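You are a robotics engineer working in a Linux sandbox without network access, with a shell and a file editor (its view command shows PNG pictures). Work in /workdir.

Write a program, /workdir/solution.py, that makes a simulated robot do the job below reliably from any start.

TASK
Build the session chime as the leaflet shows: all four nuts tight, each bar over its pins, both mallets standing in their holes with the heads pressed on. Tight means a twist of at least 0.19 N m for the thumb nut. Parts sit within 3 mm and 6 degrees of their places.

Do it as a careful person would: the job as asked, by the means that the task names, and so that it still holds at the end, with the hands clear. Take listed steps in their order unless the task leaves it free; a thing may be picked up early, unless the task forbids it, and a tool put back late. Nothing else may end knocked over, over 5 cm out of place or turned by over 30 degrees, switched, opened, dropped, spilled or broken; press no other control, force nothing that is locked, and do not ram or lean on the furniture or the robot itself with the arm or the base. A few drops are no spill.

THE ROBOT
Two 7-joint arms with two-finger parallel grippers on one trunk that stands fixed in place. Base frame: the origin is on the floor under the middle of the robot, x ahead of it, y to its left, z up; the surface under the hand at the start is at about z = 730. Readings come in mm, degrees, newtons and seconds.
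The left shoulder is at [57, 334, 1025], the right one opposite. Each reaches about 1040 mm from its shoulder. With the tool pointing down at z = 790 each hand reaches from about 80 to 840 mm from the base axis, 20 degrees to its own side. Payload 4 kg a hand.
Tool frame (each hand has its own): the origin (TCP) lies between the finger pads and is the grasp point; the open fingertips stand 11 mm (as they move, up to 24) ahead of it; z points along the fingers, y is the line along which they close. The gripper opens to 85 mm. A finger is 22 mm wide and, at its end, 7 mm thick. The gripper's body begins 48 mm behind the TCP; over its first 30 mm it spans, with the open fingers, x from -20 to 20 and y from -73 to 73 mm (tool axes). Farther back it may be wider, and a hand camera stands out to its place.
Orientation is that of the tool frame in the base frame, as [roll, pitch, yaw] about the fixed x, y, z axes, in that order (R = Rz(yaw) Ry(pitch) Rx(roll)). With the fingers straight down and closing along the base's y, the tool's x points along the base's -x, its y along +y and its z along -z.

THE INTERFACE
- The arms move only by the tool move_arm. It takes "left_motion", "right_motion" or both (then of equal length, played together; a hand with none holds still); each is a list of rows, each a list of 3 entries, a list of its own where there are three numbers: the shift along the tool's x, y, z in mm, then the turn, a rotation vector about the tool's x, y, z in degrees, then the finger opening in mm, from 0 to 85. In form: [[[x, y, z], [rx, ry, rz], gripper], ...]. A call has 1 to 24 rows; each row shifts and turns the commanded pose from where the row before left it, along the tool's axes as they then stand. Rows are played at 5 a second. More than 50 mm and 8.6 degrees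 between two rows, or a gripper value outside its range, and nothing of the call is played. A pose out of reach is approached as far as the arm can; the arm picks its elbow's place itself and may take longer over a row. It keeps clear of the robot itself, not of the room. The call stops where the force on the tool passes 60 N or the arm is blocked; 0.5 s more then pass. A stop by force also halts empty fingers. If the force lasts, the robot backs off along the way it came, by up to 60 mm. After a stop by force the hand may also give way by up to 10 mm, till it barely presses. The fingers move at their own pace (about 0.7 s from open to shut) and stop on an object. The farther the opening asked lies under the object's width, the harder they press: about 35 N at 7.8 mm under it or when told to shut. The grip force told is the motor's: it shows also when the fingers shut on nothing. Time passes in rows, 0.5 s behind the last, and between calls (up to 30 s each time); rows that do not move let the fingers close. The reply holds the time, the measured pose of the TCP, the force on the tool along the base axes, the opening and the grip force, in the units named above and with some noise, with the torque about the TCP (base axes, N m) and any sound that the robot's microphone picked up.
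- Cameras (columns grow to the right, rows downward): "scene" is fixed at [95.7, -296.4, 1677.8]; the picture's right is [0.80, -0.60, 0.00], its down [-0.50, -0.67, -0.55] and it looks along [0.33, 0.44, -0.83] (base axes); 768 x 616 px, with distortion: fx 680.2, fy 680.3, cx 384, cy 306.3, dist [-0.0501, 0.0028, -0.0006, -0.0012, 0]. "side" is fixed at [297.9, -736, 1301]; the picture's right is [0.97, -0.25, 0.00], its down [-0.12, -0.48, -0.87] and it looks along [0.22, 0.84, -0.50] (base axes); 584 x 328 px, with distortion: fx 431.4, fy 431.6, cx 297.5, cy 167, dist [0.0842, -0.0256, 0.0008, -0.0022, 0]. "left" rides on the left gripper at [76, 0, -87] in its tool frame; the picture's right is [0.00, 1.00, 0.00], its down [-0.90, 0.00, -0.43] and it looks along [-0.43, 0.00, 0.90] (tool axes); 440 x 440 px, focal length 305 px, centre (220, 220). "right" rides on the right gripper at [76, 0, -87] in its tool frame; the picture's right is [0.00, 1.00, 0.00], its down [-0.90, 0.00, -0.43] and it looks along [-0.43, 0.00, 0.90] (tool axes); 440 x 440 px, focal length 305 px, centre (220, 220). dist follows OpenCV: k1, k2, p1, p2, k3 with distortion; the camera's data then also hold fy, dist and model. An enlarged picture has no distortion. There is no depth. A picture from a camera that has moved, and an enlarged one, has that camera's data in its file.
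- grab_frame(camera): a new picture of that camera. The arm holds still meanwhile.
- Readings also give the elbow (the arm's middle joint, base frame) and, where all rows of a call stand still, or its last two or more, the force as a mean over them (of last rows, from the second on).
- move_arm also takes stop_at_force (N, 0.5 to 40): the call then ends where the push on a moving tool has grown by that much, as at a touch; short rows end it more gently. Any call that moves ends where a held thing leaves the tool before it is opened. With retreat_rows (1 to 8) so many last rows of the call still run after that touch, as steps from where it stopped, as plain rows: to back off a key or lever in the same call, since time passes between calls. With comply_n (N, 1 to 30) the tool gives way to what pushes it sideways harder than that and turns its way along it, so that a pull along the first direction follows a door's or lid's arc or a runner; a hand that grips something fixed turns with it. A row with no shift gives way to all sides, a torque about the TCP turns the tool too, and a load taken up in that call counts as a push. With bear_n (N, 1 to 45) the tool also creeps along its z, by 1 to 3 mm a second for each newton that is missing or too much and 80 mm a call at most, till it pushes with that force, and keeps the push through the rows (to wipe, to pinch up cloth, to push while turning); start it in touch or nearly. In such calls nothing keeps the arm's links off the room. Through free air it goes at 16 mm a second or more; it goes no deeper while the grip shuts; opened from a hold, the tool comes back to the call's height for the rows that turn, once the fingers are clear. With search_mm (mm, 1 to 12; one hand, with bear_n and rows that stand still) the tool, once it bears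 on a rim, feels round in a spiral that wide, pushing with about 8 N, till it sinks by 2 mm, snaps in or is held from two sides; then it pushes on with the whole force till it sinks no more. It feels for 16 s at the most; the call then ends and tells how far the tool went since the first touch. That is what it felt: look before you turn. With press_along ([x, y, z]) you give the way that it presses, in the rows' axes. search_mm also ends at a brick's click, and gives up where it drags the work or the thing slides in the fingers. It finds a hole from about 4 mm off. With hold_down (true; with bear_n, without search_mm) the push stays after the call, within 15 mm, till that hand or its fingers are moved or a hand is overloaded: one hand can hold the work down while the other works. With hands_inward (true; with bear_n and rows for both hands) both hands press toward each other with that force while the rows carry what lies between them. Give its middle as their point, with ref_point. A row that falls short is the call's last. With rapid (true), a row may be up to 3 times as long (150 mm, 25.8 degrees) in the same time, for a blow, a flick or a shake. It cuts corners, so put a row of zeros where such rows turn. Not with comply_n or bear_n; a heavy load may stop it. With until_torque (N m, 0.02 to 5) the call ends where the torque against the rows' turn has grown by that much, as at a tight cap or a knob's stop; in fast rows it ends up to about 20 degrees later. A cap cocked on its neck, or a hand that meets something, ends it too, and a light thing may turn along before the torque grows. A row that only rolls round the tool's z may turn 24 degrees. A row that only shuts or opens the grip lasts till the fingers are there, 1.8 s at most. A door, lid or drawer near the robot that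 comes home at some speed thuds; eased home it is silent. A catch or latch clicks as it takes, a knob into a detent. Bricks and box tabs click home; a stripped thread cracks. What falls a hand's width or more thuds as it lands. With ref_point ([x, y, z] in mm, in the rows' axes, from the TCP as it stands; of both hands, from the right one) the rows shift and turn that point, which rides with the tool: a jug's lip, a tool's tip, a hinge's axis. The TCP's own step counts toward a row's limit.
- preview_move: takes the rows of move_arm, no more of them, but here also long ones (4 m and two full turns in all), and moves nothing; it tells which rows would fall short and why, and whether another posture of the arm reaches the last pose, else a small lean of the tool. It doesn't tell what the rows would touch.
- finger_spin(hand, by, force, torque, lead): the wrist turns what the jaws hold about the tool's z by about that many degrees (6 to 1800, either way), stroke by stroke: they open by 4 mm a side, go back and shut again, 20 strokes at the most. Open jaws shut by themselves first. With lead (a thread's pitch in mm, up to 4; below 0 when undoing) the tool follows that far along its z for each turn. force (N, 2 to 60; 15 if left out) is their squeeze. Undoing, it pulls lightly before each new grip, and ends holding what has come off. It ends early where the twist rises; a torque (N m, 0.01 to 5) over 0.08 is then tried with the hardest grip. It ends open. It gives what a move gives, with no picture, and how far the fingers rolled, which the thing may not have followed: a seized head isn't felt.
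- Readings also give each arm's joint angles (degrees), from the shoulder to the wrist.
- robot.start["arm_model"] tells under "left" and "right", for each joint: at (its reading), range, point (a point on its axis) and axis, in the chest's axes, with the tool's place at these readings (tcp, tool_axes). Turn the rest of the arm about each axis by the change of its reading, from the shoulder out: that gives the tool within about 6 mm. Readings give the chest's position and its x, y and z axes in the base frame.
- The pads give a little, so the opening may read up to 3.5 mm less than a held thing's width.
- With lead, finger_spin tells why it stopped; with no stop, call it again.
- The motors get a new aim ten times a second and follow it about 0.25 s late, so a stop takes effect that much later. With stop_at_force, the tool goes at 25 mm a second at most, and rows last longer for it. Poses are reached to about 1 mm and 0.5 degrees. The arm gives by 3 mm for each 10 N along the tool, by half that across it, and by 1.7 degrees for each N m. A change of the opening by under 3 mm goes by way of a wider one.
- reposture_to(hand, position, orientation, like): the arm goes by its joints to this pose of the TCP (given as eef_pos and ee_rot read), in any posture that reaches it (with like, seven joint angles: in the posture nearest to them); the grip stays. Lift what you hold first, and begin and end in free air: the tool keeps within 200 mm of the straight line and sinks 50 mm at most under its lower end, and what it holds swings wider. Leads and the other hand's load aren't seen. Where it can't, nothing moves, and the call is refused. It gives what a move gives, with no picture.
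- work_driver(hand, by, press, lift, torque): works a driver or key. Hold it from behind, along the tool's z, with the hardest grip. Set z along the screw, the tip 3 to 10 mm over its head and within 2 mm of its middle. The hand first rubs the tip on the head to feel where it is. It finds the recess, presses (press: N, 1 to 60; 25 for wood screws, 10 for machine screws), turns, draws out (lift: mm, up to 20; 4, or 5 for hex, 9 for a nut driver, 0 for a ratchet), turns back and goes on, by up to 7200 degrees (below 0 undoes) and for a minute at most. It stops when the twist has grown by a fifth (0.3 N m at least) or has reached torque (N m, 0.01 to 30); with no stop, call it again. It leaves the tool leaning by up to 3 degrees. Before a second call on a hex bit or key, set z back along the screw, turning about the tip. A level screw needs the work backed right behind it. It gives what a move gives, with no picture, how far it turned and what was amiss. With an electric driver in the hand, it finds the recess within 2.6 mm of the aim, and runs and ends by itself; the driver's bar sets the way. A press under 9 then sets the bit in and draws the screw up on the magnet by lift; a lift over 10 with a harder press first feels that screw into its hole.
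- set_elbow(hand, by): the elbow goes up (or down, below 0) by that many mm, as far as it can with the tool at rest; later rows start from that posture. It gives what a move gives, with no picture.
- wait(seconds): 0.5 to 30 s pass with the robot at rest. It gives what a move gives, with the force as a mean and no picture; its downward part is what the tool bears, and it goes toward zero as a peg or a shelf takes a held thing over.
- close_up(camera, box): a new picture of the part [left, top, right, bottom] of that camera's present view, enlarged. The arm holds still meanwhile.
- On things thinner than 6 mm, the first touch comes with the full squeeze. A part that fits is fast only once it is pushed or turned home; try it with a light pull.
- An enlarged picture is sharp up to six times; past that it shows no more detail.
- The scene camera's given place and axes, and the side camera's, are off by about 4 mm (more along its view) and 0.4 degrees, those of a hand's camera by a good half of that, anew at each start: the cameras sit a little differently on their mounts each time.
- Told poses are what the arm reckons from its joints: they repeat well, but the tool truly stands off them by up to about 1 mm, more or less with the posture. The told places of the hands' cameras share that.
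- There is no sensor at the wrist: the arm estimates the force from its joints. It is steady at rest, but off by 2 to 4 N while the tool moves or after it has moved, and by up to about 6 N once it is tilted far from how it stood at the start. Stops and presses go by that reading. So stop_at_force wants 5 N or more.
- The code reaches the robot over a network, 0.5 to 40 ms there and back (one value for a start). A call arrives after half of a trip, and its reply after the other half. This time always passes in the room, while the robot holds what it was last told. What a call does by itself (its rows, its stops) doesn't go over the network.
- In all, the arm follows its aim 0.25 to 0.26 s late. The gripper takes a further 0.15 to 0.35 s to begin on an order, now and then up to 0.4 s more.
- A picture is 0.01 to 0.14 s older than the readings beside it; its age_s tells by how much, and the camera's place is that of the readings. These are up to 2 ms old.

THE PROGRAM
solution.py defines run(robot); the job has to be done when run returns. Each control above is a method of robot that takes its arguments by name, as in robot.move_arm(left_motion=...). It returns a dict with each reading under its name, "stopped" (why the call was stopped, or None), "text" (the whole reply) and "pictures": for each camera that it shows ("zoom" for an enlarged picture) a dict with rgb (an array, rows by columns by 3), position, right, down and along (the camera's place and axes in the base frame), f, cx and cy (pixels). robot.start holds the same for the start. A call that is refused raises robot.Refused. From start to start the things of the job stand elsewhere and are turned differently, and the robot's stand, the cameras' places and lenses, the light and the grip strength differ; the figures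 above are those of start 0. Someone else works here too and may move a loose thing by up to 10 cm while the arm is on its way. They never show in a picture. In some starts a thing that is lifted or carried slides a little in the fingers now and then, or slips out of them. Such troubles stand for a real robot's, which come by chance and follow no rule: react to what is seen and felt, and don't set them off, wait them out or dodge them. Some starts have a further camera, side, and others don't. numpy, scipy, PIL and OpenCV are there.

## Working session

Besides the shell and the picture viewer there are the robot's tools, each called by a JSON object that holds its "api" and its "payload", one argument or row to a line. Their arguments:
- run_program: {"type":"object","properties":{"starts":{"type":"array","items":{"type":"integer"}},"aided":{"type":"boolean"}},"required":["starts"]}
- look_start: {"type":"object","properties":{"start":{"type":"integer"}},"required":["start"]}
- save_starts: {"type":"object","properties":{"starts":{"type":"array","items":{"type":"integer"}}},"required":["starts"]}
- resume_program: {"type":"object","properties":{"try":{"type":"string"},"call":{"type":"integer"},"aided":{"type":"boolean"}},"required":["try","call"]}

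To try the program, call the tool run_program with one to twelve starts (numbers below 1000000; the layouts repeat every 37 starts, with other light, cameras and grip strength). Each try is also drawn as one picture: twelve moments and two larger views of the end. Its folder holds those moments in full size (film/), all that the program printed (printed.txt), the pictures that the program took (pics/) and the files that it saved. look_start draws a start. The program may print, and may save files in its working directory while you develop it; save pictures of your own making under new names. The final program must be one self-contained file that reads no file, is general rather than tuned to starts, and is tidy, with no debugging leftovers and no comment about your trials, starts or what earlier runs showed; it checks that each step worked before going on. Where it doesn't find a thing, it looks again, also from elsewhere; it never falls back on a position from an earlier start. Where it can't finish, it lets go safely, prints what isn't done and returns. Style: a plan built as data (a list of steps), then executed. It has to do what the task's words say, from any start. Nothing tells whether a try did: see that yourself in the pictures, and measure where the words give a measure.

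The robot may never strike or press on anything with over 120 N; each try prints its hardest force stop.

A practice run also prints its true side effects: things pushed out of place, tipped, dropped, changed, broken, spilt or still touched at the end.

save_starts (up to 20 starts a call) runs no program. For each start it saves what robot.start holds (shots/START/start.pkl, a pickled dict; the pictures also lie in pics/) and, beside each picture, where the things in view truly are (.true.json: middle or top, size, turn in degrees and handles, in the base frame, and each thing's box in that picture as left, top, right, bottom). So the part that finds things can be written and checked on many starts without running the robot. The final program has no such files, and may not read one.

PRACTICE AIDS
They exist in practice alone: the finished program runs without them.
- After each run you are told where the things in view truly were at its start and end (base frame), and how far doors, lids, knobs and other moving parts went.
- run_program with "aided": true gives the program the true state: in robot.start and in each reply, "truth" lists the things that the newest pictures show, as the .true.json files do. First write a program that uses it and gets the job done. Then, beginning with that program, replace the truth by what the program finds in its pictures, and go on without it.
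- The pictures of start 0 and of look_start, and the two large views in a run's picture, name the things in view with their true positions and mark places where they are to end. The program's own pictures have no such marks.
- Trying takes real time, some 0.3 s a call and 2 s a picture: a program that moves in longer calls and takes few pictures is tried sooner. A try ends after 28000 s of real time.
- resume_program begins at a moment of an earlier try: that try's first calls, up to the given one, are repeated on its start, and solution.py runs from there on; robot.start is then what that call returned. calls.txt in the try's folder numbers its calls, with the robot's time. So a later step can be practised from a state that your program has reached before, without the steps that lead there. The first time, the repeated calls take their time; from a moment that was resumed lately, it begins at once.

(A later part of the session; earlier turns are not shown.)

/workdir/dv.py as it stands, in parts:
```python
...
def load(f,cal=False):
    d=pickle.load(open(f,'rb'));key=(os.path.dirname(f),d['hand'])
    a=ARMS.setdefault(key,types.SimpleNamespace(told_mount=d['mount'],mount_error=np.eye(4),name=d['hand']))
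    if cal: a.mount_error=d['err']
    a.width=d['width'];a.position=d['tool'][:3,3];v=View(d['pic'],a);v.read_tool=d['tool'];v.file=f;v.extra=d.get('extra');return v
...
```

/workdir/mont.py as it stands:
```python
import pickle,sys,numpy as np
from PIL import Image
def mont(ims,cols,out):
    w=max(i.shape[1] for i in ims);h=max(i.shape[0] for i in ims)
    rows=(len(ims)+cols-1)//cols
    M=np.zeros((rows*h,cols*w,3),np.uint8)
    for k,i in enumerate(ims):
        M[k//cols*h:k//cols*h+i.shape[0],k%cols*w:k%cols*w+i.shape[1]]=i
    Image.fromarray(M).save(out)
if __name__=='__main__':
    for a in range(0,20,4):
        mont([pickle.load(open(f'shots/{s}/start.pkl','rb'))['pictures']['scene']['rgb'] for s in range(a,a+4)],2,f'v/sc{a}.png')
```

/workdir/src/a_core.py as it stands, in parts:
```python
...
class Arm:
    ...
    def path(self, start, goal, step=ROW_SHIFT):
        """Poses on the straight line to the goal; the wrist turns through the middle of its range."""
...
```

```bash
cd /workdir && cut -c1-210 runs/012_start0/log.txt | sed -n 1,230p
```

```text
  way 3 z 1100 margin 16
  #1 r [290.7, -396.4, 1100.3] yaw 15.5 tilt 0.3 F [0.5, 1.8, -0.4] w 85.3 el [-8, -298, 1439] j7 35  
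  #2 r [269.6, -419.4, 1100.0] yaw -0.1 tilt 0.2 F [2.2, 0.4, -0.6] w 85.3 el [-16, -287, 1437] j7 26  
  way 3 z 1120 margin 16
  #3 l [390.9, 372.2, 1119.5] yaw -15.5 tilt 11.1 F [1.5, -1.3, 0.0] w 85.3 el [28, 294, 1443] j7 32  
  #4 l [385.1, 379.9, 1120.0] yaw -0.1 tilt 12.1 F [2.8, -1.7, -0.3] w 85.3 el [22, 282, 1441] j7 20  
  way 3 z 1120 margin 16
  #6 l [599.5, 380.0, 1099.7] yaw -0.1 tilt 32.1 F [2.4, -1.3, -0.2] w 85.3 el [130, 407, 1433] j7 -5  
  way 3 z 1100 margin 16
  #8 l [599.7, 120.4, 1099.7] yaw -0.0 tilt 32.0 F [2.6, -0.6, 0.2] w 85.3 el [209, 331, 1418] j7 -51  
  way 3 z 1120 margin 16
  #10 l [385.2, 120.2, 1120.8] yaw -0.1 tilt 12.2 F [1.8, -1.9, 0.5] w 85.3 el [95, 340, 1444] j7 -44  
  way 3 z 1120 margin 16
  #12 l [269.5, 419.5, 1100.5] yaw -0.1 tilt 0.2 F [0.0, -0.8, 0.8] w 85.3 el [-17, 295, 1437] j7 25  
  way 3 z 1120 margin 16
  #13 r [384.6, -359.6, 1119.9] yaw -0.1 tilt 12.1 F [0.5, -0.3, -0.2] w 85.3 el [10, -311, 1442] j7 10  
  way 3 z 1120 margin 16
  #15 r [599.8, -360.0, 1099.5] yaw -0.2 tilt 32.0 F [1.1, 0.5, 1.1] w 85.3 el [131, -368, 1438] j7 -1  
  way 3 z 1100 margin 16
  #17 r [599.6, -110.3, 1099.6] yaw 0.2 tilt 31.9 F [-1.0, -0.7, -0.9] w 85.3 el [193, -301, 1423] j7 -46  
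  way 3 z 1120 margin 16
  #19 r [385.4, -110.1, 1120.7] yaw 0.0 tilt 12.0 F [1.5, 0.9, -0.2] w 85.3 el [93, -327, 1444] j7 -44  
stock [('nut', 538, -206, 746, 0.8), ('gree', 632, 372, 751, 0.77), ('nut', 411, -203, 747, 0.76), ('pink', 553, 102, 738, 0.72), ('stic', 622, -165, 884, 0.71), ('nut', 556, -116, 747, 0.7), ('nut', 616, -38, 
  way 3 z 1120 margin 16
  #21 r [421.5, 185.9, 958.7] yaw -2.3 tilt 0.1 F [0.2, -0.5, 0.5] w 40.3 el [296, -102, 1288] j7 -68  
  way 3 z 959 margin 16
  #23 r [413.1, 186.8, 958.9] yaw 157.4 tilt 0.0 F [-0.5, -0.3, 0.5] w 40.3 el [341, -119, 1257] j7 82  
  #24 r [413.1, 186.8, 958.9] yaw 157.4 tilt 0.0 F [-0.5, -0.2, 0.5] w 40.3 el [341, -119, 1257] j7 82  
  way 3 z 959 margin 16
  #26 r [348.9, -103.6, 959.0] yaw 139.9 tilt 0.3 F [0.4, 1.0, 0.3] w 40.3 el [259, -377, 1393] j7 69  
  way 3 z 959 margin 16
  #28 r [356.2, -107.8, 958.6] yaw -19.9 tilt 0.3 F [1.0, 2.1, 0.1] w 40.3 el [174, -309, 1429] j7 -66  
  #29 r [356.3, -107.8, 958.6] yaw -19.8 tilt 0.3 F [1.1, 2.1, 0.0] w 40.3 el [174, -309, 1429] j7 -66  
calibration right [np.float64(0.88), np.float64(0.37)]
box right ([383.5, 39.7, 765.8], [0.0, 0.0, -102.5]) bias [ 0.    0.   -0.21]
  way 3 z 1100 margin 16
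  #32 r [269.4, -419.8, 1100.3] yaw -0.0 tilt 0.1 F [0.5, 0.9, 0.4] w 40.3 el [-25, -314, 1437] j7 21  
  way 3 z 1100 margin 16
  #33 l [414.8, 183.4, 957.2] yaw -124.3 tilt 0.2 F [0.2, -0.6, 1.5] w 40.0 el [188, 330, 1426] j7 93  
  #34 l [414.8, 183.4, 957.5] yaw -124.3 tilt 0.2 F [0.4, -0.7, 1.3] w 40.0 el [188, 330, 1426] j7 93  
  way 3 z 958 margin 16
  #36 l [418.0, 188.8, 957.6] yaw 35.4 tilt 0.3 F [1.7, -0.7, 0.7] w 40.0 el [167, 286, 1429] j7 -55  
  #37 l [418.0, 188.8, 957.5] yaw 35.9 tilt 0.3 F [1.9, -0.5, 1.3] w 40.0 el [167, 286, 1429] j7 -55  
  way 3 z 958 margin 16
  #39 l [353.9, -105.3, 956.9] yaw 1.7 tilt 0.1 F [0.1, -0.1, 1.7] w 40.0 el [209, 151, 1375] j7 -61  
  way 3 z 958 margin 16
  #41 l [348.5, -108.8, 957.8] yaw -158.1 tilt 0.1 F [1.7, -1.0, 0.5] w 40.0 el [296, 191, 1344] j7 79  
  #42 l [348.6, -108.7, 957.6] yaw -158.1 tilt 0.1 F [1.7, -1.2, 0.6] w 40.0 el [296, 191, 1344] j7 79  
calibration left [np.float64(0.78), np.float64(0.31)]
box left ([383.5, 40.1, 765.0], [-0.0, -0.0, -102.4]) bias [-0.07  0.38 -1.02]
stock [('nut', 540, -207, 745, 0.92), ('nut', 556, -115, 745, 0.9), ('nut', 411, -203, 745, 0.9), ('pink', 552, 103, 736, 0.89), ('nut', 617, -37, 744, 0.89), ('yell', 378, 357, 749, 0.88), ('purp', 420, 360, 7
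GRIP rail 1 left ([667.5, 42.3, 739.4], [-0.0, -0.0, 88.3]) cost 0/11 roll 0 skew 0 bite 8.2 of 479
  way 3 z 959 margin 16
  #45 l [667.4, 42.3, 823.7] yaw -91.7 tilt 0.1 F [1.6, 0.4, 1.2] w 29.2 el [425, 228, 1207] j7 55  
sight 0.81 ([3.4, 0.8, 0.2], [-0.0, -0.0, 0.1])
  #47 l [666.1, 45.6, 778.3] yaw -91.8 tilt 0.1 F [1.3, 0.4, 1.5] w 29.2 el [433, 229, 1191] j7 54  
sight 0.87 ([-2.6, 0.2, 1.4], [0.0, -0.0, -0.0])
  #49 l [666.4, 43.0, 780.0] yaw -91.8 tilt 0.1 F [0.7, 0.3, 0.4] w 29.2 el [433, 227, 1190] j7 54  
  #50 l [666.6, 42.7, 756.3] yaw -91.8 tilt 0.1 F [0.9, -0.8, 2.4] w 29.2 el [438, 225, 1178] j7 54 {'stop_at_force': 7.0} 
sight 0.91 ([-0.7, -0.1, 1.0], [-0.0, -0.0, -0.0])
  #52 l [666.6, 42.7, 757.3] yaw -91.8 tilt 0.1 F [0.7, -0.4, 2.0] w 20.2 el [437, 226, 1179] j7 54  
  #53 l [666.8, 42.9, 768.9] yaw -91.8 tilt 0.1 F [1.8, -0.9, -0.9] w 20.2 el [435, 226, 1184] j7 54  
  #54 l [666.7, 43.2, 801.8] yaw -91.8 tilt 0.1 F [0.8, 0.5, 0.8] w 20.2 el [429, 228, 1200] j7 55  
held 0.91 ([-0.0, 0.1, -1.1], [0.2, -0.4, -0.0]) H [0.3, 0.0, 15.3]
  way 3 z 836 margin 16
  #56 l [422.5, 49.7, 821.8] yaw -105.5 tilt 0.3 F [0.0, -0.4, -0.3] w 20.2 el [325, 260, 1344] j7 43  
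held 0.94 ([-0.1, -0.0, 0.3], [-0.1, 0.1, -0.0]) H [0.5, -0.0, 15.0]
box check 0.91 ([-0.0, 0.4, 0.2], [-0.0, -0.0, 0.0])
  #58 l [422.8, 50.1, 816.6] yaw -105.5 tilt 0.3 F [0.3, -0.3, -0.6] w 20.2 el [327, 258, 1342] j7 42  
  #59 l [422.8, 50.2, 816.2] yaw -105.5 tilt 0.3 F [0.3, -0.7, -0.6] w 20.2 el [327, 258, 1342] j7 42  
  #60 l [422.9, 50.8, 816.1] yaw -105.5 tilt 0.3 F [0.5, -1.4, -0.4] w 20.2 el [327, 259, 1342] j7 42  
  #61 l [423.2, 50.7, 793.3] yaw -105.5 tilt 0.1 F [1.7, 0.2, 0.9] w 20.2 el [337, 248, 1331] j7 41 {'stop_at_force': 7.0} stopped in row 15 (left hand): the force on the tool changed by as much as was asked; t
INSERT left 0.1 [0.3  0.11]
  #62 l [423.3, 50.6, 793.3] yaw -105.5 tilt 0.0 F [1.7, 0.2, 1.1] w 25.2 el [337, 248, 1331] j7 41  
  #63 l [423.1, 50.5, 810.6] yaw -105.5 tilt 0.0 F [1.9, 0.0, -2.1] w 25.2 el [329, 255, 1339] j7 42  
  #64 l [423.8, 50.7, 863.0] yaw -105.5 tilt 0.1 F [1.3, -0.2, -0.2] w 45.4 el [306, 272, 1362] j7 45  
PLACED rail 1 0.91 ([0.5, -0.2, -0.0], [0.3, -0.1, -0.0])
GRIP rail 2 left ([717.9, 136.0, 740.3], [0.0, -0.0, 86.8]) cost 1/13 roll 0 skew 0 bite 9.1 of 238
  way 3 z 863 margin 16
  #66 l [717.3, 135.9, 824.1] yaw -93.2 tilt 0.2 F [0.5, -0.7, 0.0] w 29.2 el [442, 276, 1192] j7 67  
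sight 0.88 ([0.2, 1.2, 1.5], [-0.0, -0.0, 0.1])
  #68 l [716.2, 136.5, 779.6] yaw -93.2 tilt 0.1 F [0.3, -0.6, 1.3] w 29.2 el [449, 277, 1175] j7 67  
sight 0.92 ([-0.4, 0.3, 0.4], [0.0, -0.0, -0.0])
  #70 l [716.3, 136.4, 779.7] yaw -93.2 tilt 0.1 F [0.3, -0.5, 1.2] w 29.2 el [449, 277, 1175] j7 67  
  #71 l [716.8, 135.9, 757.1] yaw -93.2 tilt 0.1 F [1.4, -0.9, 3.4] w 29.2 el [453, 276, 1164] j7 66 {'stop_at_force': 7.0} 
sight 0.94 ([-0.1, -0.2, 0.1], [-0.0, -0.0, 0.0])
  #73 l [716.6, 135.9, 756.8] yaw -93.2 tilt 0.3 F [1.4, -0.6, 2.1] w 20.2 el [453, 278, 1167] j7 66  
  #74 l [716.6, 135.2, 769.3] yaw -93.2 tilt 0.3 F [1.5, -0.8, -0.3] w 20.2 el [450, 278, 1173] j7 66  
  #75 l [716.5, 135.7, 802.1] yaw -93.2 tilt 0.3 F [1.8, -0.6, -0.4] w 20.2 el [444, 278, 1188] j7 67  
held 0.91 ([0.2, -0.2, 0.1], [0.6, -0.7, 0.1]) H [-0.1, -0.0, 14.6]
  way 3 z 851 margin 16
  #77 l [352.9, 65.2, 822.3] yaw -99.4 tilt 0.7 F [1.7, -0.8, 0.4] w 20.2 el [283, 256, 1374] j7 31  
held 0.94 ([-0.1, -0.0, 0.2], [-0.2, 0.1, -0.0]) H [0.1, -0.0, 14.5]
box check 0.83 ([-0.1, -0.1, 0.4], [-0.0, -0.0, 0.0])
  #79 l [354.0, 65.9, 815.8] yaw -99.4 tilt 0.7 F [1.5, -1.3, 1.0] w 20.2 el [286, 253, 1371] j7 31  
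  #80 l [353.0, 65.6, 815.7] yaw -99.4 tilt 0.7 F [2.6, -1.5, 0.5] w 20.2 el [286, 253, 1371] j7 31  
  #81 l [353.2, 65.5, 792.7] yaw -99.3 tilt 0.4 F [1.1, 0.2, 2.6] w 20.2 el [297, 238, 1360] j7 29 {'stop_at_force': 7.0} stopped in row 14 (left hand): the force on the tool changed by as much as was asked; th
INSERT left -0.3 [ 0.13 -0.25]
  #82 l [353.2, 65.5, 792.8] yaw -99.3 tilt 0.4 F [0.9, 0.4, 2.4] w 25.2 el [297, 238, 1360] j7 29  
  #83 l [352.8, 65.7, 810.2] yaw -99.2 tilt 0.4 F [1.9, -0.3, -0.3] w 25.2 el [288, 248, 1369] j7 30  
  #84 l [352.8, 65.5, 862.5] yaw -99.3 tilt 0.9 F [1.5, 0.2, 0.5] w 45.4 el [260, 275, 1391] j7 35  
PLACED rail 2 0.90 ([-0.5, 0.0, -0.1], [-0.2, -0.1, 0.0])
GRIP thumb nut 1 left ([616.5, -37.3, 744.1], [0.0, 0.0, 0.0]) cost 1/11 roll 0 skew 0 bite 11.0 of 464
  way 3 z 862 margin 16
  #86 l [616.1, -37.0, 827.5] yaw -18.6 tilt 0.1 F [0.6, -1.6, 0.2] w 43.2 el [381, 150, 1229] j7 -18  
sight 0.87 ([-0.2, -0.0, 1.4], [-0.0, -0.0, -0.0])
  #88 l [616.3, -37.3, 783.2] yaw -18.6 tilt 0.1 F [1.5, -0.3, 1.5] w 43.2 el [389, 145, 1210] j7 -19  
sight 0.87 ([-0.3, 0.1, 0.2], [0.0, -0.0, -0.0])
  #90 l [616.3, -37.4, 783.3] yaw -18.6 tilt 0.1 F [1.5, -0.3, 1.1] w 43.2 el [389, 145, 1210] j7 -19  
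  #91 l [615.9, -37.0, 758.6] yaw -18.6 tilt 0.1 F [2.1, -0.3, 1.1] w 43.2 el [394, 142, 1199] j7 -19 {'stop_at_force': 7.0} 
sight 0.92 ([0.1, 0.0, 0.0], [-0.0, -0.0, 0.0])
  #93 l [616.0, -37.1, 758.9] yaw -18.6 tilt 0.1 F [1.8, 0.2, 3.2] w 24.8 el [394, 142, 1199] j7 -19  
  #94 l [616.3, -37.3, 770.2] yaw -18.6 tilt 0.1 F [1.3, -0.3, -1.3] w 24.8 el [392, 144, 1204] j7 -19  
  #95 l [616.2, -36.8, 803.1] yaw -18.6 tilt 0.1 F [1.2, 0.5, -0.9] w 24.8 el [385, 147, 1220] j7 -18  
held 0.95 ([0.3, 0.0, -0.7], [0.0, 0.1, -0.0]) H [0.1, 0.0, 13.6]
  way 3 z 840 margin 16
  #97 l [376.8, 209.4, 840.0] yaw -42.3 tilt 0.2 F [0.9, -0.8, 0.5] w 24.8 el [234, 316, 1408] j7 7  
held 0.96 ([0.0, -0.0, -0.1], [0.2, 0.1, -0.0]) H [0.1, 0.0, 13.7]
box check 0.83 ([0.0, 0.2, 0.1], [0.0, -0.0, 0.0])
  #99 l [376.4, 209.6, 817.6] yaw -42.3 tilt 0.2 F [1.4, -1.3, 2.0] w 24.8 el [253, 308, 1398] j7 6  
  #100 l [377.0, 209.5, 813.0] yaw -42.3 tilt 0.1 F [1.6, -1.2, 3.7] w 24.8 el [258, 307, 1396] j7 5 {'stop_at_force': 7.0} stopped in row 6 (left hand): the force on the tool changed by as much as was asked; t
INSERT left -0.3 [0.17 0.05]
  #101 l [376.3, 209.4, 810.3] yaw 137.3 tilt 0.6 F [2.1, -1.2, -0.7] w 37.4 el [329, 439, 1330] j7 144 finger_spin 
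  #102 l [376.2, 209.3, 809.8] yaw 117.0 tilt 0.6 F [1.7, -1.6, 1.0] w 37.4 el [339, 456, 1314] j7 162 finger_spin 
  #103 l [375.9, 210.3, 808.4] yaw -177.7 tilt 0.7 F [1.3, -1.9, 0.9] w 37.4 el [308, 407, 1356] j7 108 finger_spin the twist at the wrist rose to the torque asked for
SPIN 2142.0 the twist at the wrist rose to the torque asked for
  #104 l [375.9, 210.3, 808.4] yaw -177.7 tilt 0.7 F [1.5, -2.1, 1.1] w 37.4 el [308, 407, 1356] j7 108  
  #105 l [375.4, 210.2, 827.1] yaw -177.7 tilt 0.7 F [1.7, -1.6, -0.8] w 37.4 el [294, 414, 1365] j7 111  
  #106 l [375.3, 211.3, 879.1] yaw -177.7 tilt 0.7 F [1.2, -1.5, 0.7] w 45.7 el [254, 428, 1385] j7 119  
PLACED thumb nut 1 0.91 ([1.3, 0.4, 0.2], [0.4, -0.1, 0.0])
GRIP thumb nut 2 right ([555.8, -115.1, 744.8], [-0.0, 0.0, 0.0]) cost 0/15 roll 0 skew 0 bite 11.0 of 334
  way 3 z 1100 margin 16
  #108 l [298.3, 366.0, 1100.2] yaw -46.1 tilt 0.4 F [1.0, -2.5, 0.4] w 45.7 el [60, 163, 1411] j7 88  
  #109 l [270.7, 420.2, 1099.7] yaw 0.1 tilt 0.1 F [1.4, 0.2, 0.3] w 45.7 el [123, 144, 1397] j7 63  
  way 3 z 1100 margin 16
  #110 r [554.5, -114.6, 828.4] yaw 24.1 tilt 0.1 F [2.0, -0.3, 0.6] w 43.6 el [343, -251, 1326] j7 -8  
sight 0.94 ([-0.3, -0.2, 0.2], [0.0, -0.0, -0.0])
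  #112 r [556.1, -114.8, 782.6] yaw 24.1 tilt 0.1 F [0.2, -0.4, 0.0] w 43.6 el [362, -243, 1304] j7 -8  
sight 0.93 ([-0.3, 0.5, 0.0], [0.0, -0.0, 0.0])
  #114 r [555.6, -114.5, 782.9] yaw 24.1 tilt 0.1 F [0.6, -0.5, -0.7] w 43.6 el [362, -243, 1305] j7 -8  
  #115 r [555.0, -115.0, 783.0] yaw 24.1 tilt 0.1 F [0.2, 0.4, -0.4] w 43.6 el [362, -243, 1305] j7 -8  
  #116 r [555.5, -114.9, 757.5] yaw 24.1 tilt 0.1 F [0.2, -0.5, 0.9] w 43.6 el [372, -238, 1291] j7 -8 {'stop_at_force': 7.0} 
sight 0.93 ([0.3, -0.2, -0.0], [0.0, -0.0, 0.0])
  #118 r [555.6, -114.9, 757.4] yaw 23.7 tilt 0.2 F [0.7, -0.4, -0.5] w 24.1 el [373, -240, 1291] j7 -8  
  #119 r [555.3, -114.7, 769.4] yaw 23.7 tilt 0.2 F [0.7, -1.0, -2.4] w 24.1 el [368, -242, 1297] j7 -8  
  #120 r [554.9, -115.5, 802.4] yaw 23.7 tilt 0.3 F [0.7, 0.3, -1.6] w 24.1 el [354, -248, 1314] j7 -8  
held 0.96 ([-0.1, -0.1, 0.2], [-0.2, 0.3, -0.0]) H [0.0, 0.0, 12.4]
  way 3 z 869 margin 16
  #122 r [462.0, 190.9, 838.3] yaw 77.6 tilt 0.4 F [1.5, 0.6, -0.4] w 24.1 el [325, -77, 1232] j7 16  
held 0.96 ([0.0, 0.0, -0.0], [0.1, -0.1, -0.0]) H [0.0, 0.0, 12.5]
box check 0.70 ([-0.0, -0.4, -0.1], [-0.0, -0.0, 0.2])
  #124 r [460.3, 191.5, 817.1] yaw 78.1 tilt 0.4 F [1.0, 1.9, 0.3] w 24.1 el [328, -74, 1225] j7 15  
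  #125 r [460.4, 191.1, 811.3] yaw 78.1 tilt 0.4 F [0.2, 0.4, 5.0] w 24.1 el [329, -73, 1223] j7 15 {'stop_at_force': 7.0} 
INSERT left -0.7 [-0.19 -0.27]
  #126 r [461.3, 190.6, 809.2] yaw -101.9 tilt 0.6 F [0.6, 1.0, -0.3] w 37.1 el [252, -15, 1227] j7 -144 finger_spin 
  #127 r [461.0, 191.1, 808.1] yaw -122.1 tilt 0.9 F [1.3, 0.7, -0.1] w 37.1 el [242, -7, 1225] j7 -162 finger_spin 
  #128 r [461.9, 190.4, 807.6] yaw -65.7 tilt 0.5 F [0.0, 0.6, 0.6] w 37.1 el [260, -23, 1233] j7 -110 finger_spin the twist at the wrist rose to the torque asked for
SPIN 2142.0 the twist at the wrist rose to the torque asked for
  #129 r [461.9, 190.4, 807.5] yaw -65.7 tilt 0.5 F [0.0, 0.7, 0.7] w 37.1 el [260, -23, 1233] j7 -110  
  #130 r [461.6, 190.3, 826.5] yaw -65.7 tilt 0.5 F [0.7, 0.3, -0.7] w 37.1 el [257, -27, 1240] j7 -111  
  #131 r [462.0, 189.9, 878.7] yaw -65.7 tilt 0.5 F [1.6, 0.4, 0.4] w 45.4 el [253, -37, 1257] j7 -111  
PLACED thumb nut 2 0.85 ([-0.0, 0.7, 0.8], [0.3, 0.3, 0.0])
GRIP thumb nut 3 right ([410.9, -203.0, 744.6], [0.0, -0.0, 0.0]) cost 0/6 roll 0 skew 0 bite 11.0 of 208
  way 3 z 879 margin 16
  #133 r [409.7, -203.3, 827.3] yaw 65.4 tilt 0.3 F [0.6, 0.8, 1.6] w 43.2 el [261, -308, 1394] j7 33  
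sight 0.99 ([-0.1, -0.3, 0.3], [0.0, -0.0, -0.0])
  #135 r [410.6, -202.5, 782.9] yaw 65.9 tilt 0.2 F [1.1, 0.8, 0.7] w 43.2 el [295, -290, 1371] j7 30  
sight 0.93 ([-0.2, 0.4, 0.1], [0.0, -0.0, -0.0])
  #137 r [410.8, -202.6, 783.0] yaw 65.9 tilt 0.2 F [0.9, 0.7, 0.7] w 43.2 el [295, -290, 1371] j7 30  
  #138 r [411.0, -203.1, 757.6] yaw 65.4 tilt 0.2 F [0.7, 0.1, 0.3] w 43.2 el [314, -280, 1356] j7 29 {'stop_at_force': 7.0} 
sight 0.96 ([0.2, -0.5, -0.4], [0.0, -0.0, 0.0])
  #140 r [411.1, -203.1, 757.6] yaw 65.4 tilt 0.2 F [0.7, 0.0, 0.0] w 24.8 el [314, -280, 1356] j7 29  
  #141 r [410.8, -203.1, 769.2] yaw 65.4 tilt 0.2 F [-0.6, 0.4, -2.7] w 24.8 el [306, -285, 1363] j7 30  
  #142 r [410.9, -202.3, 802.7] yaw 65.4 tilt 0.2 F [1.5, 0.5, -1.3] w 24.8 el [280, -297, 1382] j7 31  
held 0.96 ([0.1, -0.0, 0.2], [0.9, -0.0, -0.0]) H [-0.5, -0.1, 12.8]
  way 3 z 839 margin 16
  #144 r [332.4, -79.7, 839.6] yaw 62.9 tilt 0.7 F [1.2, 0.5, -0.4] w 0.0 el [229, -239, 1399] j7 10  stopped in row 10 (right hand): the held thing left the tool; the commanded pose is now th
NOTE thumb nut 3: the right arm did not get there (stopped in row 10 (right hand): the held thing left the tool; the commanded pose is now the measured one)
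  way 3 z 1008 margin 16
  #145 r [343.4, -54.5, 1008.1] yaw 64.9 tilt 0.2 F [1.0, -1.3, 0.0] w 85.3 el [160, -283, 1431] j7 15  
  way 3 z 1008 margin 16
  #147 r [311.6, -59.9, 1008.0] yaw 135.0 tilt 0.1 F [0.7, 1.3, -0.1] w 85.3 el [152, -305, 1435] j7 79  
search nut [(([388.5, -217.9, 744.3], [0.0, 0.0, -0.0]), np.float64(0.7676791630957239))]
GRIP thumb nut 3 right ([388.5, -217.9, 744.3], [0.0, 0.0, -0.0]) cost 0/6 roll 0 skew 0 bite 11.0 of 203
  way 3 z 1008 margin 16
  #149 r [388.1, -217.5, 827.9] yaw 80.1 tilt 0.0 F [0.0, -0.7, 0.1] w 43.2 el [246, -309, 1402] j7 50  
sight 0.42 ([0.2, -0.7, -0.1], [0.0, -0.0, 0.0])
  #151 r [388.5, -216.9, 849.2] yaw 80.1 tilt 0.1 F [0.7, -0.5, -0.8] w 43.2 el [228, -315, 1410] j7 51  
NOTE thumb nut 3: the nut is not where it was
  way 3 z 1008 margin 16
  #152 r [410.2, -198.5, 1007.5] yaw 41.6 tilt 0.3 F [0.7, -0.4, 0.9] w 85.3 el [148, -322, 1436] j7 18  
  way 3 z 1008 margin 16
  #154 r [377.8, -190.8, 1007.6] yaw 111.4 tilt 0.2 F [1.0, -0.3, 0.7] w 85.3 el [126, -333, 1440] j7 84  
search nut [(([388.9, -218.6, 744.2], [-0.0, -0.0, -0.0]), np.float64(0.7777073454947468))]
GRIP thumb nut 3 right ([388.9, -218.6, 744.2], [-0.0, -0.0, -0.0]) cost 0/6 roll 0 skew 0 bite 11.0 of 203
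  way 3 z 1008 margin 16
  #156 r [389.2, -219.0, 827.9] yaw 79.6 tilt 0.1 F [1.1, 0.2, 0.9] w 43.2 el [247, -312, 1401] j7 49  
sight 0.40 ([0.2, -0.0, -0.6], [0.0, -0.0, 0.0])
  #158 r [389.2, -218.9, 848.9] yaw 79.6 tilt 0.1 F [1.5, 0.1, -1.0] w 43.2 el [229, -318, 1410] j7 50  
NOTE thumb nut 3: the nut is not where it was
  way 3 z 1008 margin 16
  #159 r [410.1, -199.0, 1008.5] yaw 41.6 tilt 0.1 F [-0.4, -0.6, 1.6] w 85.3 el [147, -324, 1436] j7 17  
  way 3 z 1008 margin 16
  #161 r [378.2, -191.9, 1008.2] yaw 111.2 tilt 0.2 F [1.2, 0.0, -0.3] w 85.3 el [126, -335, 1440] j7 83  
search nut [(([388.8, -218.9, 744.1], [-0.0, 0.0, -0.0]), np.float64(0.6728513376596569))]
GRIP thumb nut 3 right ([388.8, -218.9, 744.1], [-0.0, 0.0, -0.0]) cost 0/6 roll 0 skew 0 bite 11.0 of 203
  way 3 z 1008 margin 16
  #163 r [388.7, -218.6, 827.4] yaw 49.5 tilt 0.2 F [0.4, 0.6, 0.1] w 43.6 el [245, -308, 1402] j7 20  
sight 0.43 ([0.4, 0.1, -0.1], [0.0, -0.0, 0.0])
  #165 r [388.4, -218.2, 848.8] yaw 49.5 tilt 0.2 F [-0.8, 0.7, -1.3] w 43.6 el [227, -313, 1411] j7 22  
NOTE thumb nut 3: the nut is not where it was
  way 3 z 1008 margin 16
  #166 r [410.0, -199.6, 1007.8] yaw 41.3 tilt 0.3 F [0.8, -0.3, -0.5] w 85.3 el [146, -325, 1437] j7 17  
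  way 3 z 1008 margin 16
  #168 r [377.7, -192.0, 1007.7] yaw 111.3 tilt 0.3 F [2.3, 1.6, 0.9] w 85.3 el [125, -336, 1440] j7 83  
search nut [(([389.0, -218.5, 744.2], [0.0, 0.0, -0.0]), np.float64(0.7682141946343075))]
GRIP thumb nut 3 right ([389.0, -218.5, 744.2], [0.0, 0.0, -0.0]) cost 0/6 roll 0 skew 0 bite 11.0 of 203
  way 3 z 1008 margin 16
  #170 r [388.2, -219.4, 827.9] yaw 79.7 tilt 0.1 F [0.1, 0.6, -0.3] w 42.8 el [247, -316, 1401] j7 47  
sight 0.45 ([-0.1, 0.0, -0.3], [0.0, -0.0, 0.0])
  #172 r [389.4, -218.6, 780.8] yaw 79.7 tilt 0.1 F [0.4, 0.9, 1.9] w 42.8 el [289, -298, 1377] j7 44  
sight 0.33 ([0.2, 0.1, -0.4], [0.0, 0.0, 0.0])
  #174 r [389.9, -217.9, 802.0] yaw 79.7 tilt 0.1 F [-0.1, 1.0, -1.6] w 42.8 el [271, -307, 1388] j7 45  
NOTE thumb nut 3: the nut is not where it was
  way 3 z 1008 margin 16
  #175 r [410.8, -199.0, 1007.7] yaw 41.7 tilt 0.2 F [0.1, 0.2, -0.2] w 85.3 el [150, -326, 1436] j7 17  
  way 3 z 1008 margin 16
  #177 r [378.3, -191.6, 1008.1] yaw 111.2 tilt 0.2 F [2.2, 1.0, 0.5] w 85.3 el [128, -337, 1440] j7 83  
search nut [(([388.8, -218.7, 744.3], [-0.0, 0.0, -0.0]), np.float64(0.744717678151766))]
GRIP thumb nut 3 right ([388.8, -218.7, 744.3], [-0.0, 0.0, -0.0]) cost 0/6 roll 0 skew 0 bite 11.0 of 203
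```

View /workdir/runs/012_start0/film.png

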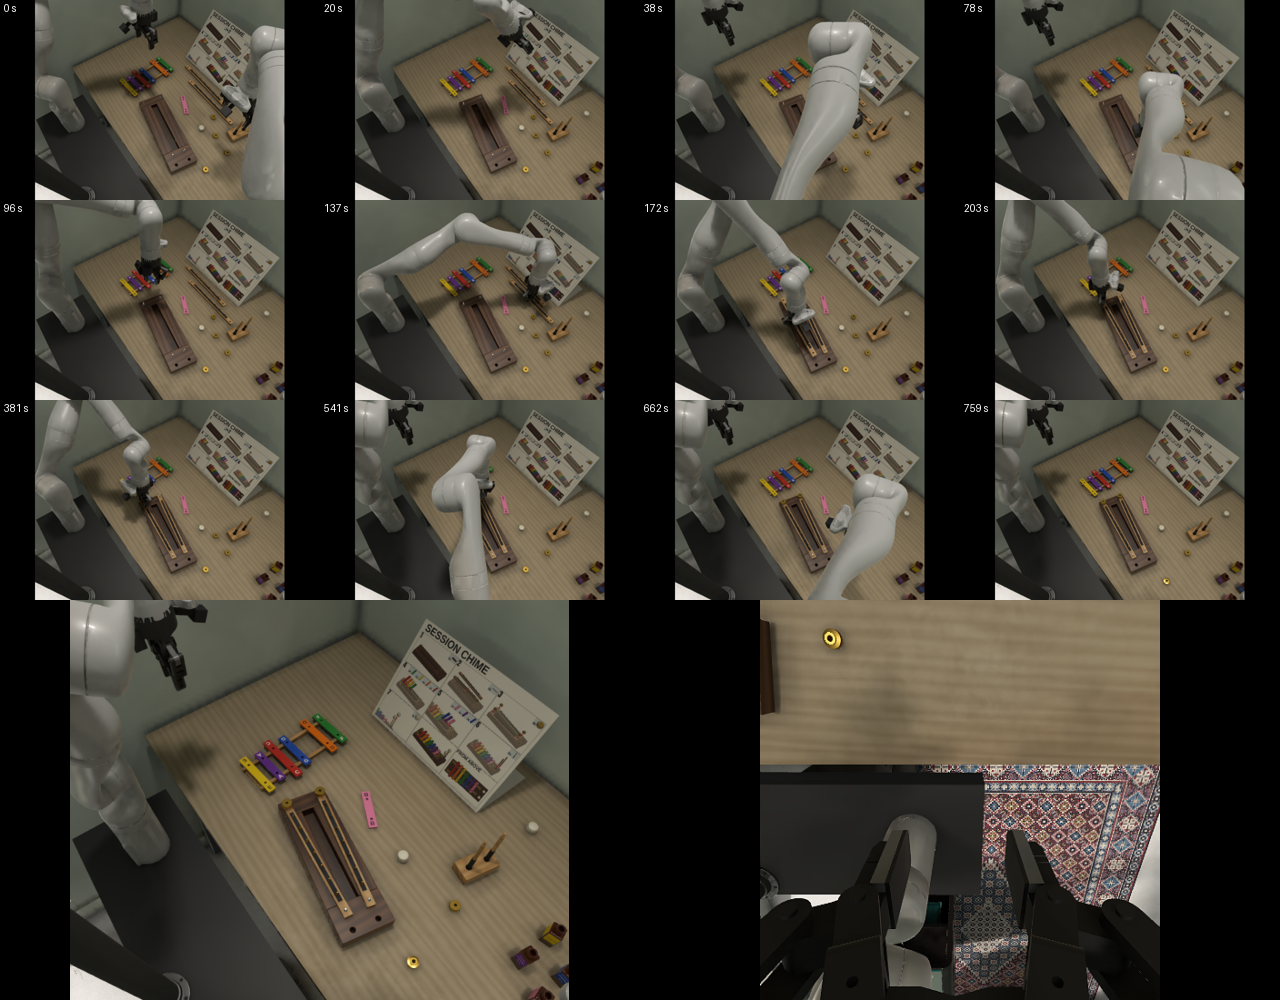

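```bash
cd /workdir && cat pk.py; ls runs/012_start0 | head -80; python3 pk.py v/a.png 4 runs/012_start0/v0143_held.pkl runs/012_start0/v0146_search.pkl runs/012_start0/v0148_search.pkl runs/012_start0/v0150_sight.pkl runs/012_start0/v0173_sight.pkl runs/012_start0/v0139_sight.pkl runs/012_start0/v0132_placed.pkl runs/012_start0/v0123_held.pkl; sed -n 140,147p runs/012_start0/calls.txt | cut -c1-300
```

```text
import sys,pickle
from mont import mont
out=sys.argv[1];cols=int(sys.argv[2])
mont([pickle.load(open(f,'rb'))['pic']['rgb'] for f in sys.argv[3:]],cols,out)
calls.txt
film
film.png
log.txt
pics
printed.txt
solution.py
v0005_survey.pkl
v0007_survey.pkl
v0009_survey.pkl
v0011_survey.pkl
v0014_survey.pkl
v0016_survey.pkl
v0018_survey.pkl
v0020_survey.pkl
v0022_box.pkl
v0025_box.pkl
v0027_box.pkl
v0030_box.pkl
v0031_fing.pkl
v0035_box.pkl
v0038_box.pkl
v0040_box.pkl
v0043_box.pkl
v0044_fing.pkl
v0046_sight.pkl
v0048_sight.pkl
v0051_sight.pkl
v0055_held.pkl
v0057_held.pkl
v0065_placed.pkl
v0067_sight.pkl
v0069_sight.pkl
v0072_sight.pkl
v0076_held.pkl
v0078_held.pkl
v0085_placed.pkl
v0087_sight.pkl
v0089_sight.pkl
v0092_sight.pkl
v0096_held.pkl
v0098_held.pkl
v0107_placed.pkl
v0111_sight.pkl
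v0113_sight.pkl
v0117_sight.pkl
v0121_held.pkl
v0123_held.pkl
v0132_placed.pkl
v0134_sight.pkl
v0136_sight.pkl
v0139_sight.pkl
v0143_held.pkl
v0146_search.pkl
v0148_search.pkl
v0150_sight.pkl
v0153_search.pkl
v0155_search.pkl
v0157_sight.pkl
v0160_search.pkl
v0162_search.pkl
v0164_sight.pkl
v0167_search.pkl
v0169_search.pkl
v0171_sight.pkl
v0173_sight.pkl
v0176_search.pkl
v0178_search.pkl
v0180_sight.pkl
v0183_search.pkl
v0185_search.pkl
v0187_sight.pkl
v0190_search.pkl
v0192_search.pkl
v0194_sight.pkl
v0196_sight.pkl
v0199_search.pkl
v0201_search.pkl
v0203_sight.pkl
v0206_search.pkl
140 611.5 s move_arm
141 613.0 s move_arm
142 614.5 s move_arm
143 614.5 s close_up
144 617.0 s move_arm
145 619.7 s move_arm
146 619.7 s grab_frame
147 623.3 s move_arm
```

View /workdir/v/a.png

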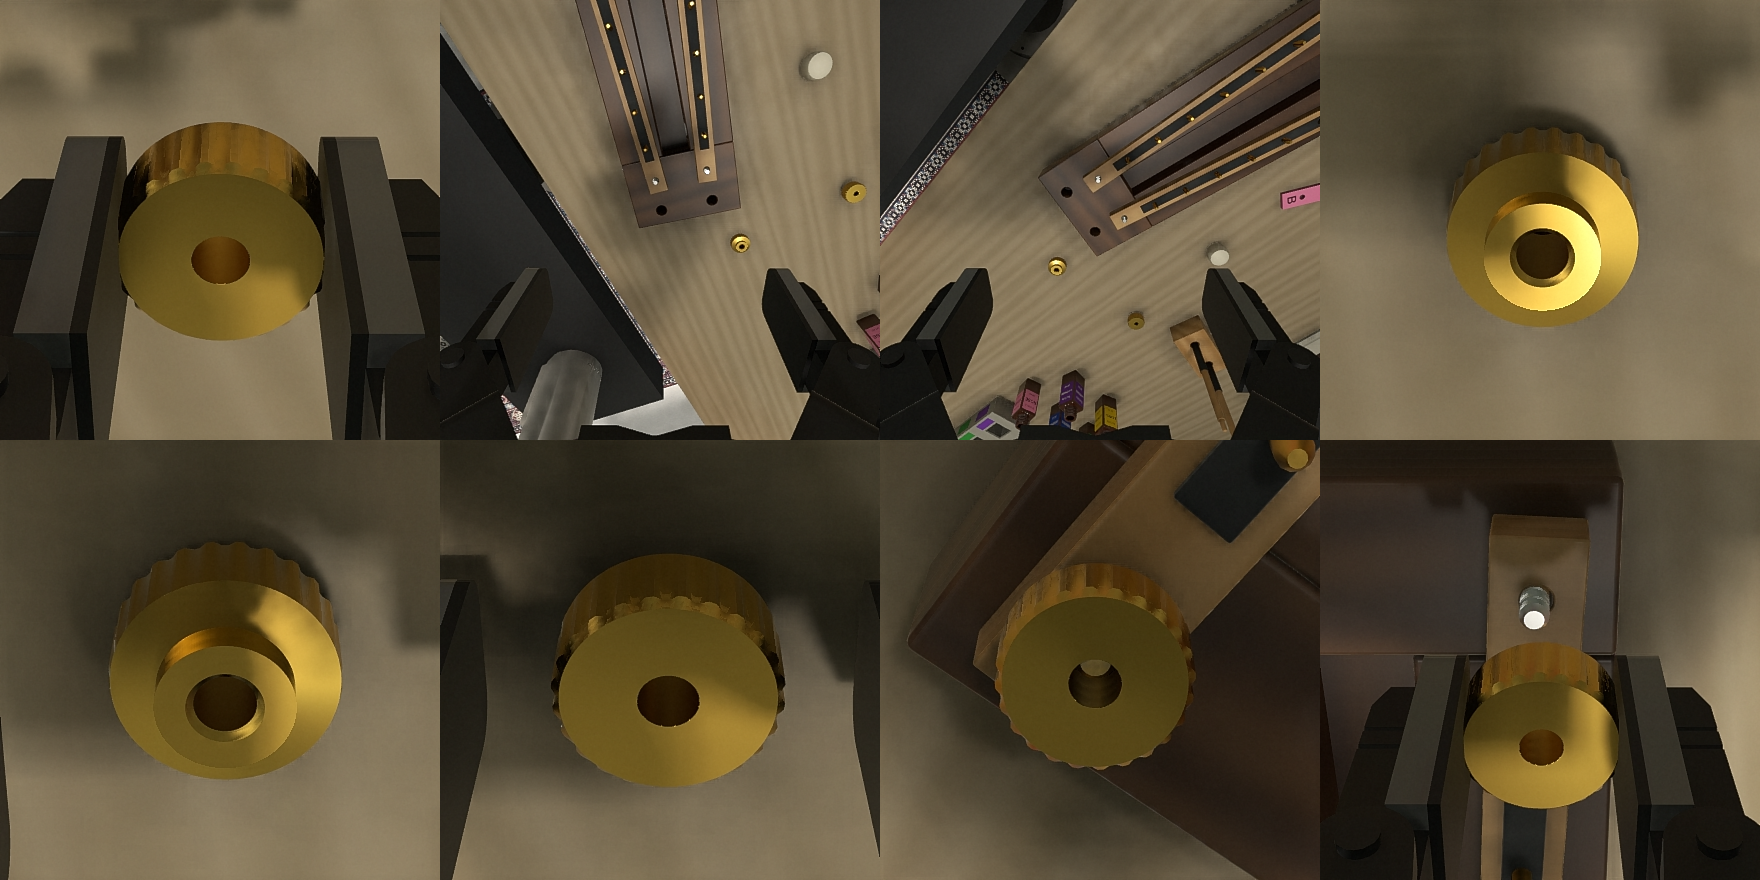

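```bash
cd /workdir && for d in runs/009_* runs/012_*; do echo $d $(ls -l --time-style=+%T $d/v*.pkl | awk '{print $6}' | sort | sed -n '1p;$p') $(ls -l --time-style=+%T $d/film.png | awk '{print $6}'); done; nproc; free -g | head -2; ls runs/012_start0/film; cat runs/012_start0/printed.txt | tail -3
```

```text
runs/009_start1 19:23:08 19:23:59 00:00:00
runs/009_start11 19:22:32 19:23:30 00:00:00
runs/009_start14 19:22:29 19:23:06 00:00:00
runs/009_start17 19:22:29 19:23:26 00:00:00
runs/009_start18 19:23:34 19:24:28 00:00:00
runs/009_start3 19:22:33 19:22:33 00:00:00
runs/009_start4 19:23:34 19:24:26 00:00:00
runs/009_start5 19:23:08 19:23:58 00:00:00
runs/009_start7 19:23:04 19:23:55 00:00:00
runs/009_start8 19:23:05 19:23:57 00:00:00
runs/012_start0 20:20:00 20:37:49 00:00:00
2
               total        used        free      shared  buff/cache   available
Mem:               3           0           3           0           0           3
00_0s.png
01_20s.png
02_38s.png
03_78s.png
04_96s.png
05_137s.png
06_172s.png
07_203s.png
08_381s.png
09_541s.png
10_662s.png
11_759s.png
#204 thumb nut 3: the nut is not where it was
#224 not done: thumb nut 3
fitted 4 real 1100 s cpu 48 elbows [np.float64(456.0), np.float64(-377.2)]
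```

```bash
cd /workdir && for f in v0098_held v0107_placed v0123_held v0132_placed v0044_fing v0085_placed; do ls -l --time-style=+%T runs/012_start0/$f.pkl | awk '{print $6,$7}'; done; ls v/ | head -50; ls runs; python3 -c "
import json
t=json.load(open('shots/0/pics/000_scene.true.json')) if __import__('os').path.exists('shots/0/pics/000_scene.true.json') else None
print(json.dumps(t)[:1500])
"; ls shots/0 shots/0/pics
```

```text
20:24:28 runs/012_start0/v0098_held.pkl
20:29:29 runs/012_start0/v0107_placed.pkl
20:30:12 runs/012_start0/v0123_held.pkl
20:35:10 runs/012_start0/v0132_placed.pkl
20:22:01 runs/012_start0/v0044_fing.pkl
20:23:59 runs/012_start0/v0085_placed.pkl
a.png
sc0.png
sc12.png
sc16.png
sc4.png
sc8.png
002_start0
003_start0
004_start0
005_start0
006_start0
007_start0
008_start0
008_start6
009_start1
009_start11
009_start14
009_start17
009_start18
009_start3
009_start4
009_start5
009_start7
009_start8
010_start0
011_start0
012_start0
{"time_s": 0.0, "things": [{"name": "sound box", "centre": [383.0, 40.0, 758.0], "size": [373.0, 124.0, 56.0], "yaw": -102.0, "tilt": 0, "foot_top_z": [730.0, 786.0], "box": [319, 290, 501, 536]}, {"name": "pin rail", "centre": [666.0, 42.0, 743.0], "size": [320.0, 20.0, 27.0], "yaw": -92.0, "tilt": 0, "foot_top_z": [730.0, 757.0], "box": [472, 245, 611, 388]}, {"name": "pin rail", "centre": [716.0, 136.0, 743.0], "size": [320.0, 20.0, 27.0], "yaw": -93.0, "tilt": 0, "foot_top_z": [730.0, 757.0], "box": [461, 200, 579, 329]}, {"name": "red bar", "centre": [462.0, 362.0, 747.0], "size": [22.0, 150.0, 6.0], "yaw": 4.0, "tilt": 0, "foot_top_z": [744.0, 750.0], "box": [296, 215, 359, 274]}, {"name": "orange bar", "centre": [587.0, 370.0, 747.0], "size": [22.0, 143.0, 6.0], "yaw": 4.0, "tilt": 0, "foot_top_z": [744.0, 750.0],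 "box": [352, 183, 412, 235]}, {"name": "yellow bar", "centre": [378.0, 357.0, 747.0], "size": [22.0, 136.0, 6.0], "yaw": 4.0, "tilt": 0, "foot_top_z": [744.0, 750.0], "box": [260, 240, 317, 298]}, {"name": "green bar", "centre": [629.0, 373.0, 747.0], "size": [22.0, 129.0, 6.0], "yaw": 4.0, "tilt": 0, "foot_top_z": [744.0, 750.0], "box": [372, 174, 427, 221]}, {"name": "blue bar", "centre": [504.0, 365.0, 747.0], "size": [22.0, 122.0, 6.0], "yaw": 4.0, "tilt": 0, "foot_top_z": [744.0, 750.0], "box": [320, 208, 372, 256]}, {"name": "purple bar", "centre": [420.0, 359.0, 747.0], "size": [22.0, 115.0, 6.0], "yaw": 4.0, "tilt": 0, "foot_top_z": [744.0, 750.0], "b
shots/0:
pics
start.pkl

shots/0/pics:
000_left.json
000_left.png
000_left.true.json
000_right.json
000_right.png
000_right.true.json
000_scene.json
000_scene.png
000_scene.true.json
000_side.json
000_side.png
000_side.true.json
```

```bash
cd /workdir && cat dv.py; cat mont.py; ls runs/00[2-7]*/ | head -80; ls runs/002_start0/pics | head -30
```

```text
import pickle,glob,types,sys,os
import numpy as np
from PIL import Image
from mont import mont
src=''.join(open(f).read() for f in sorted(glob.glob('/workdir/src/[a-e]_*.py')))
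exec(compile(src,'lib','exec'),globals())
ARMS={}
def load(f,cal=False):
    d=pickle.load(open(f,'rb'));key=(os.path.dirname(f),d['hand'])
    a=ARMS.setdefault(key,types.SimpleNamespace(told_mount=d['mount'],mount_error=np.eye(4),name=d['hand']))
    if cal: a.mount_error=d['err']
    a.width=d['width'];a.position=d['tool'][:3,3];v=View(d['pic'],a);v.read_tool=d['tool'];v.file=f;v.extra=d.get('extra');return v
def loads(run,tag,cal=False): return [load(f,cal) for f in sorted(glob.glob(f'/workdir/runs/{run}/v*_{tag}.pkl'))]
def truth(run):
    T={}
    for t in pickle.load(open(f'/workdir/runs/{run}/truth.pkl','rb')): T.setdefault(t['name'],[]).append(t)
    return T
def rect(v,pose,x0,x1,y0,y1,s,grid=10,gain=1):
    X,Y=np.meshgrid(np.arange(x0,x1,1/s),np.arange(y1,y0,-1/s))
    im=sample(v.rgb,v.project(apply(pose,np.stack([X,Y,0*X],-1))))
    im=np.clip(im*float(gain),0,255).astype('u1').copy()
    if grid:
      for x in range(int(np.ceil(x0/grid))*grid,x1,grid):
        for y in range(int(np.ceil(y0/grid))*grid,y1,grid): cv2.circle(im,(int((x-x0)*s),int((y1-y)*s)),1,(0,255,255),-1)
        if x%(2*grid)==0: cv2.putText(im,str(x),(int((x-x0)*s)-10,10),0,.35,(0,255,0))
      for y in range(int(np.ceil(y0/grid))*grid,y1,grid):
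        if y%(2*grid)==0: cv2.putText(im,str(y),(0,int((y1-y)*s)+3),0,.35,(0,255,0))
    return im
def over(v,items,k=1,gain=1):
    im=cv2.resize(np.clip(v.rgb*float(gain),0,255).astype('u1'),None,fx=k,fy=k,interpolation=cv2.INTER_CUBIC)
    for model,pose in items:
        r,p,n=visible_edges(v,model,pose)
        for q in (p+.5)*k-.5: 
            x,y=np.round(q).astype(int);im[y:y+1+(k>1),x:x+1+(k>1)]=(0,255,255)
    return im
import pickle,sys,numpy as np
from PIL import Image
def mont(ims,cols,out):
    w=max(i.shape[1] for i in ims);h=max(i.shape[0] for i in ims)
    rows=(len(ims)+cols-1)//cols
    M=np.zeros((rows*h,cols*w,3),np.uint8)
    for k,i in enumerate(ims):
        M[k//cols*h:k//cols*h+i.shape[0],k%cols*w:k%cols*w+i.shape[1]]=i
    Image.fromarray(M).save(out)
if __name__=='__main__':
    for a in range(0,20,4):
        mont([pickle.load(open(f'shots/{s}/start.pkl','rb'))['pictures']['scene']['rgb'] for s in range(a,a+4)],2,f'v/sc{a}.png')
runs/002_start0/:
calls.txt
film
film.png
pics
printed.txt
solution.py

runs/003_start0/:
calls.txt
film
film.png
pics
printed.txt
solution.py

runs/004_start0/:
calls.txt
film
film.png
pics
printed.txt
solution.py

runs/005_start0/:
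film
film.png
pics
printed.txt
solution.py

runs/006_start0/:
calls.txt
film
film.png
pics
printed.txt
solution.py

runs/007_start0/:
calls.txt
film
film.png
log.txt
pics
printed.txt
solution.py
000_left.json
000_left.png
000_right.json
000_right.png
000_scene.json
000_scene.png
000_side.json
000_side.png
001_zoom.json
001_zoom.png
002_zoom.json
002_zoom.png
003_zoom.json
003_zoom.png
004_zoom.json
004_zoom.png
005_zoom.json
005_zoom.png
006_zoom.json
006_zoom.png
007_zoom.json
007_zoom.png
008_zoom.json
008_zoom.png
009_zoom.json
009_zoom.png
010_zoom.json
010_zoom.png
011_zoom.json
011_zoom.png
```

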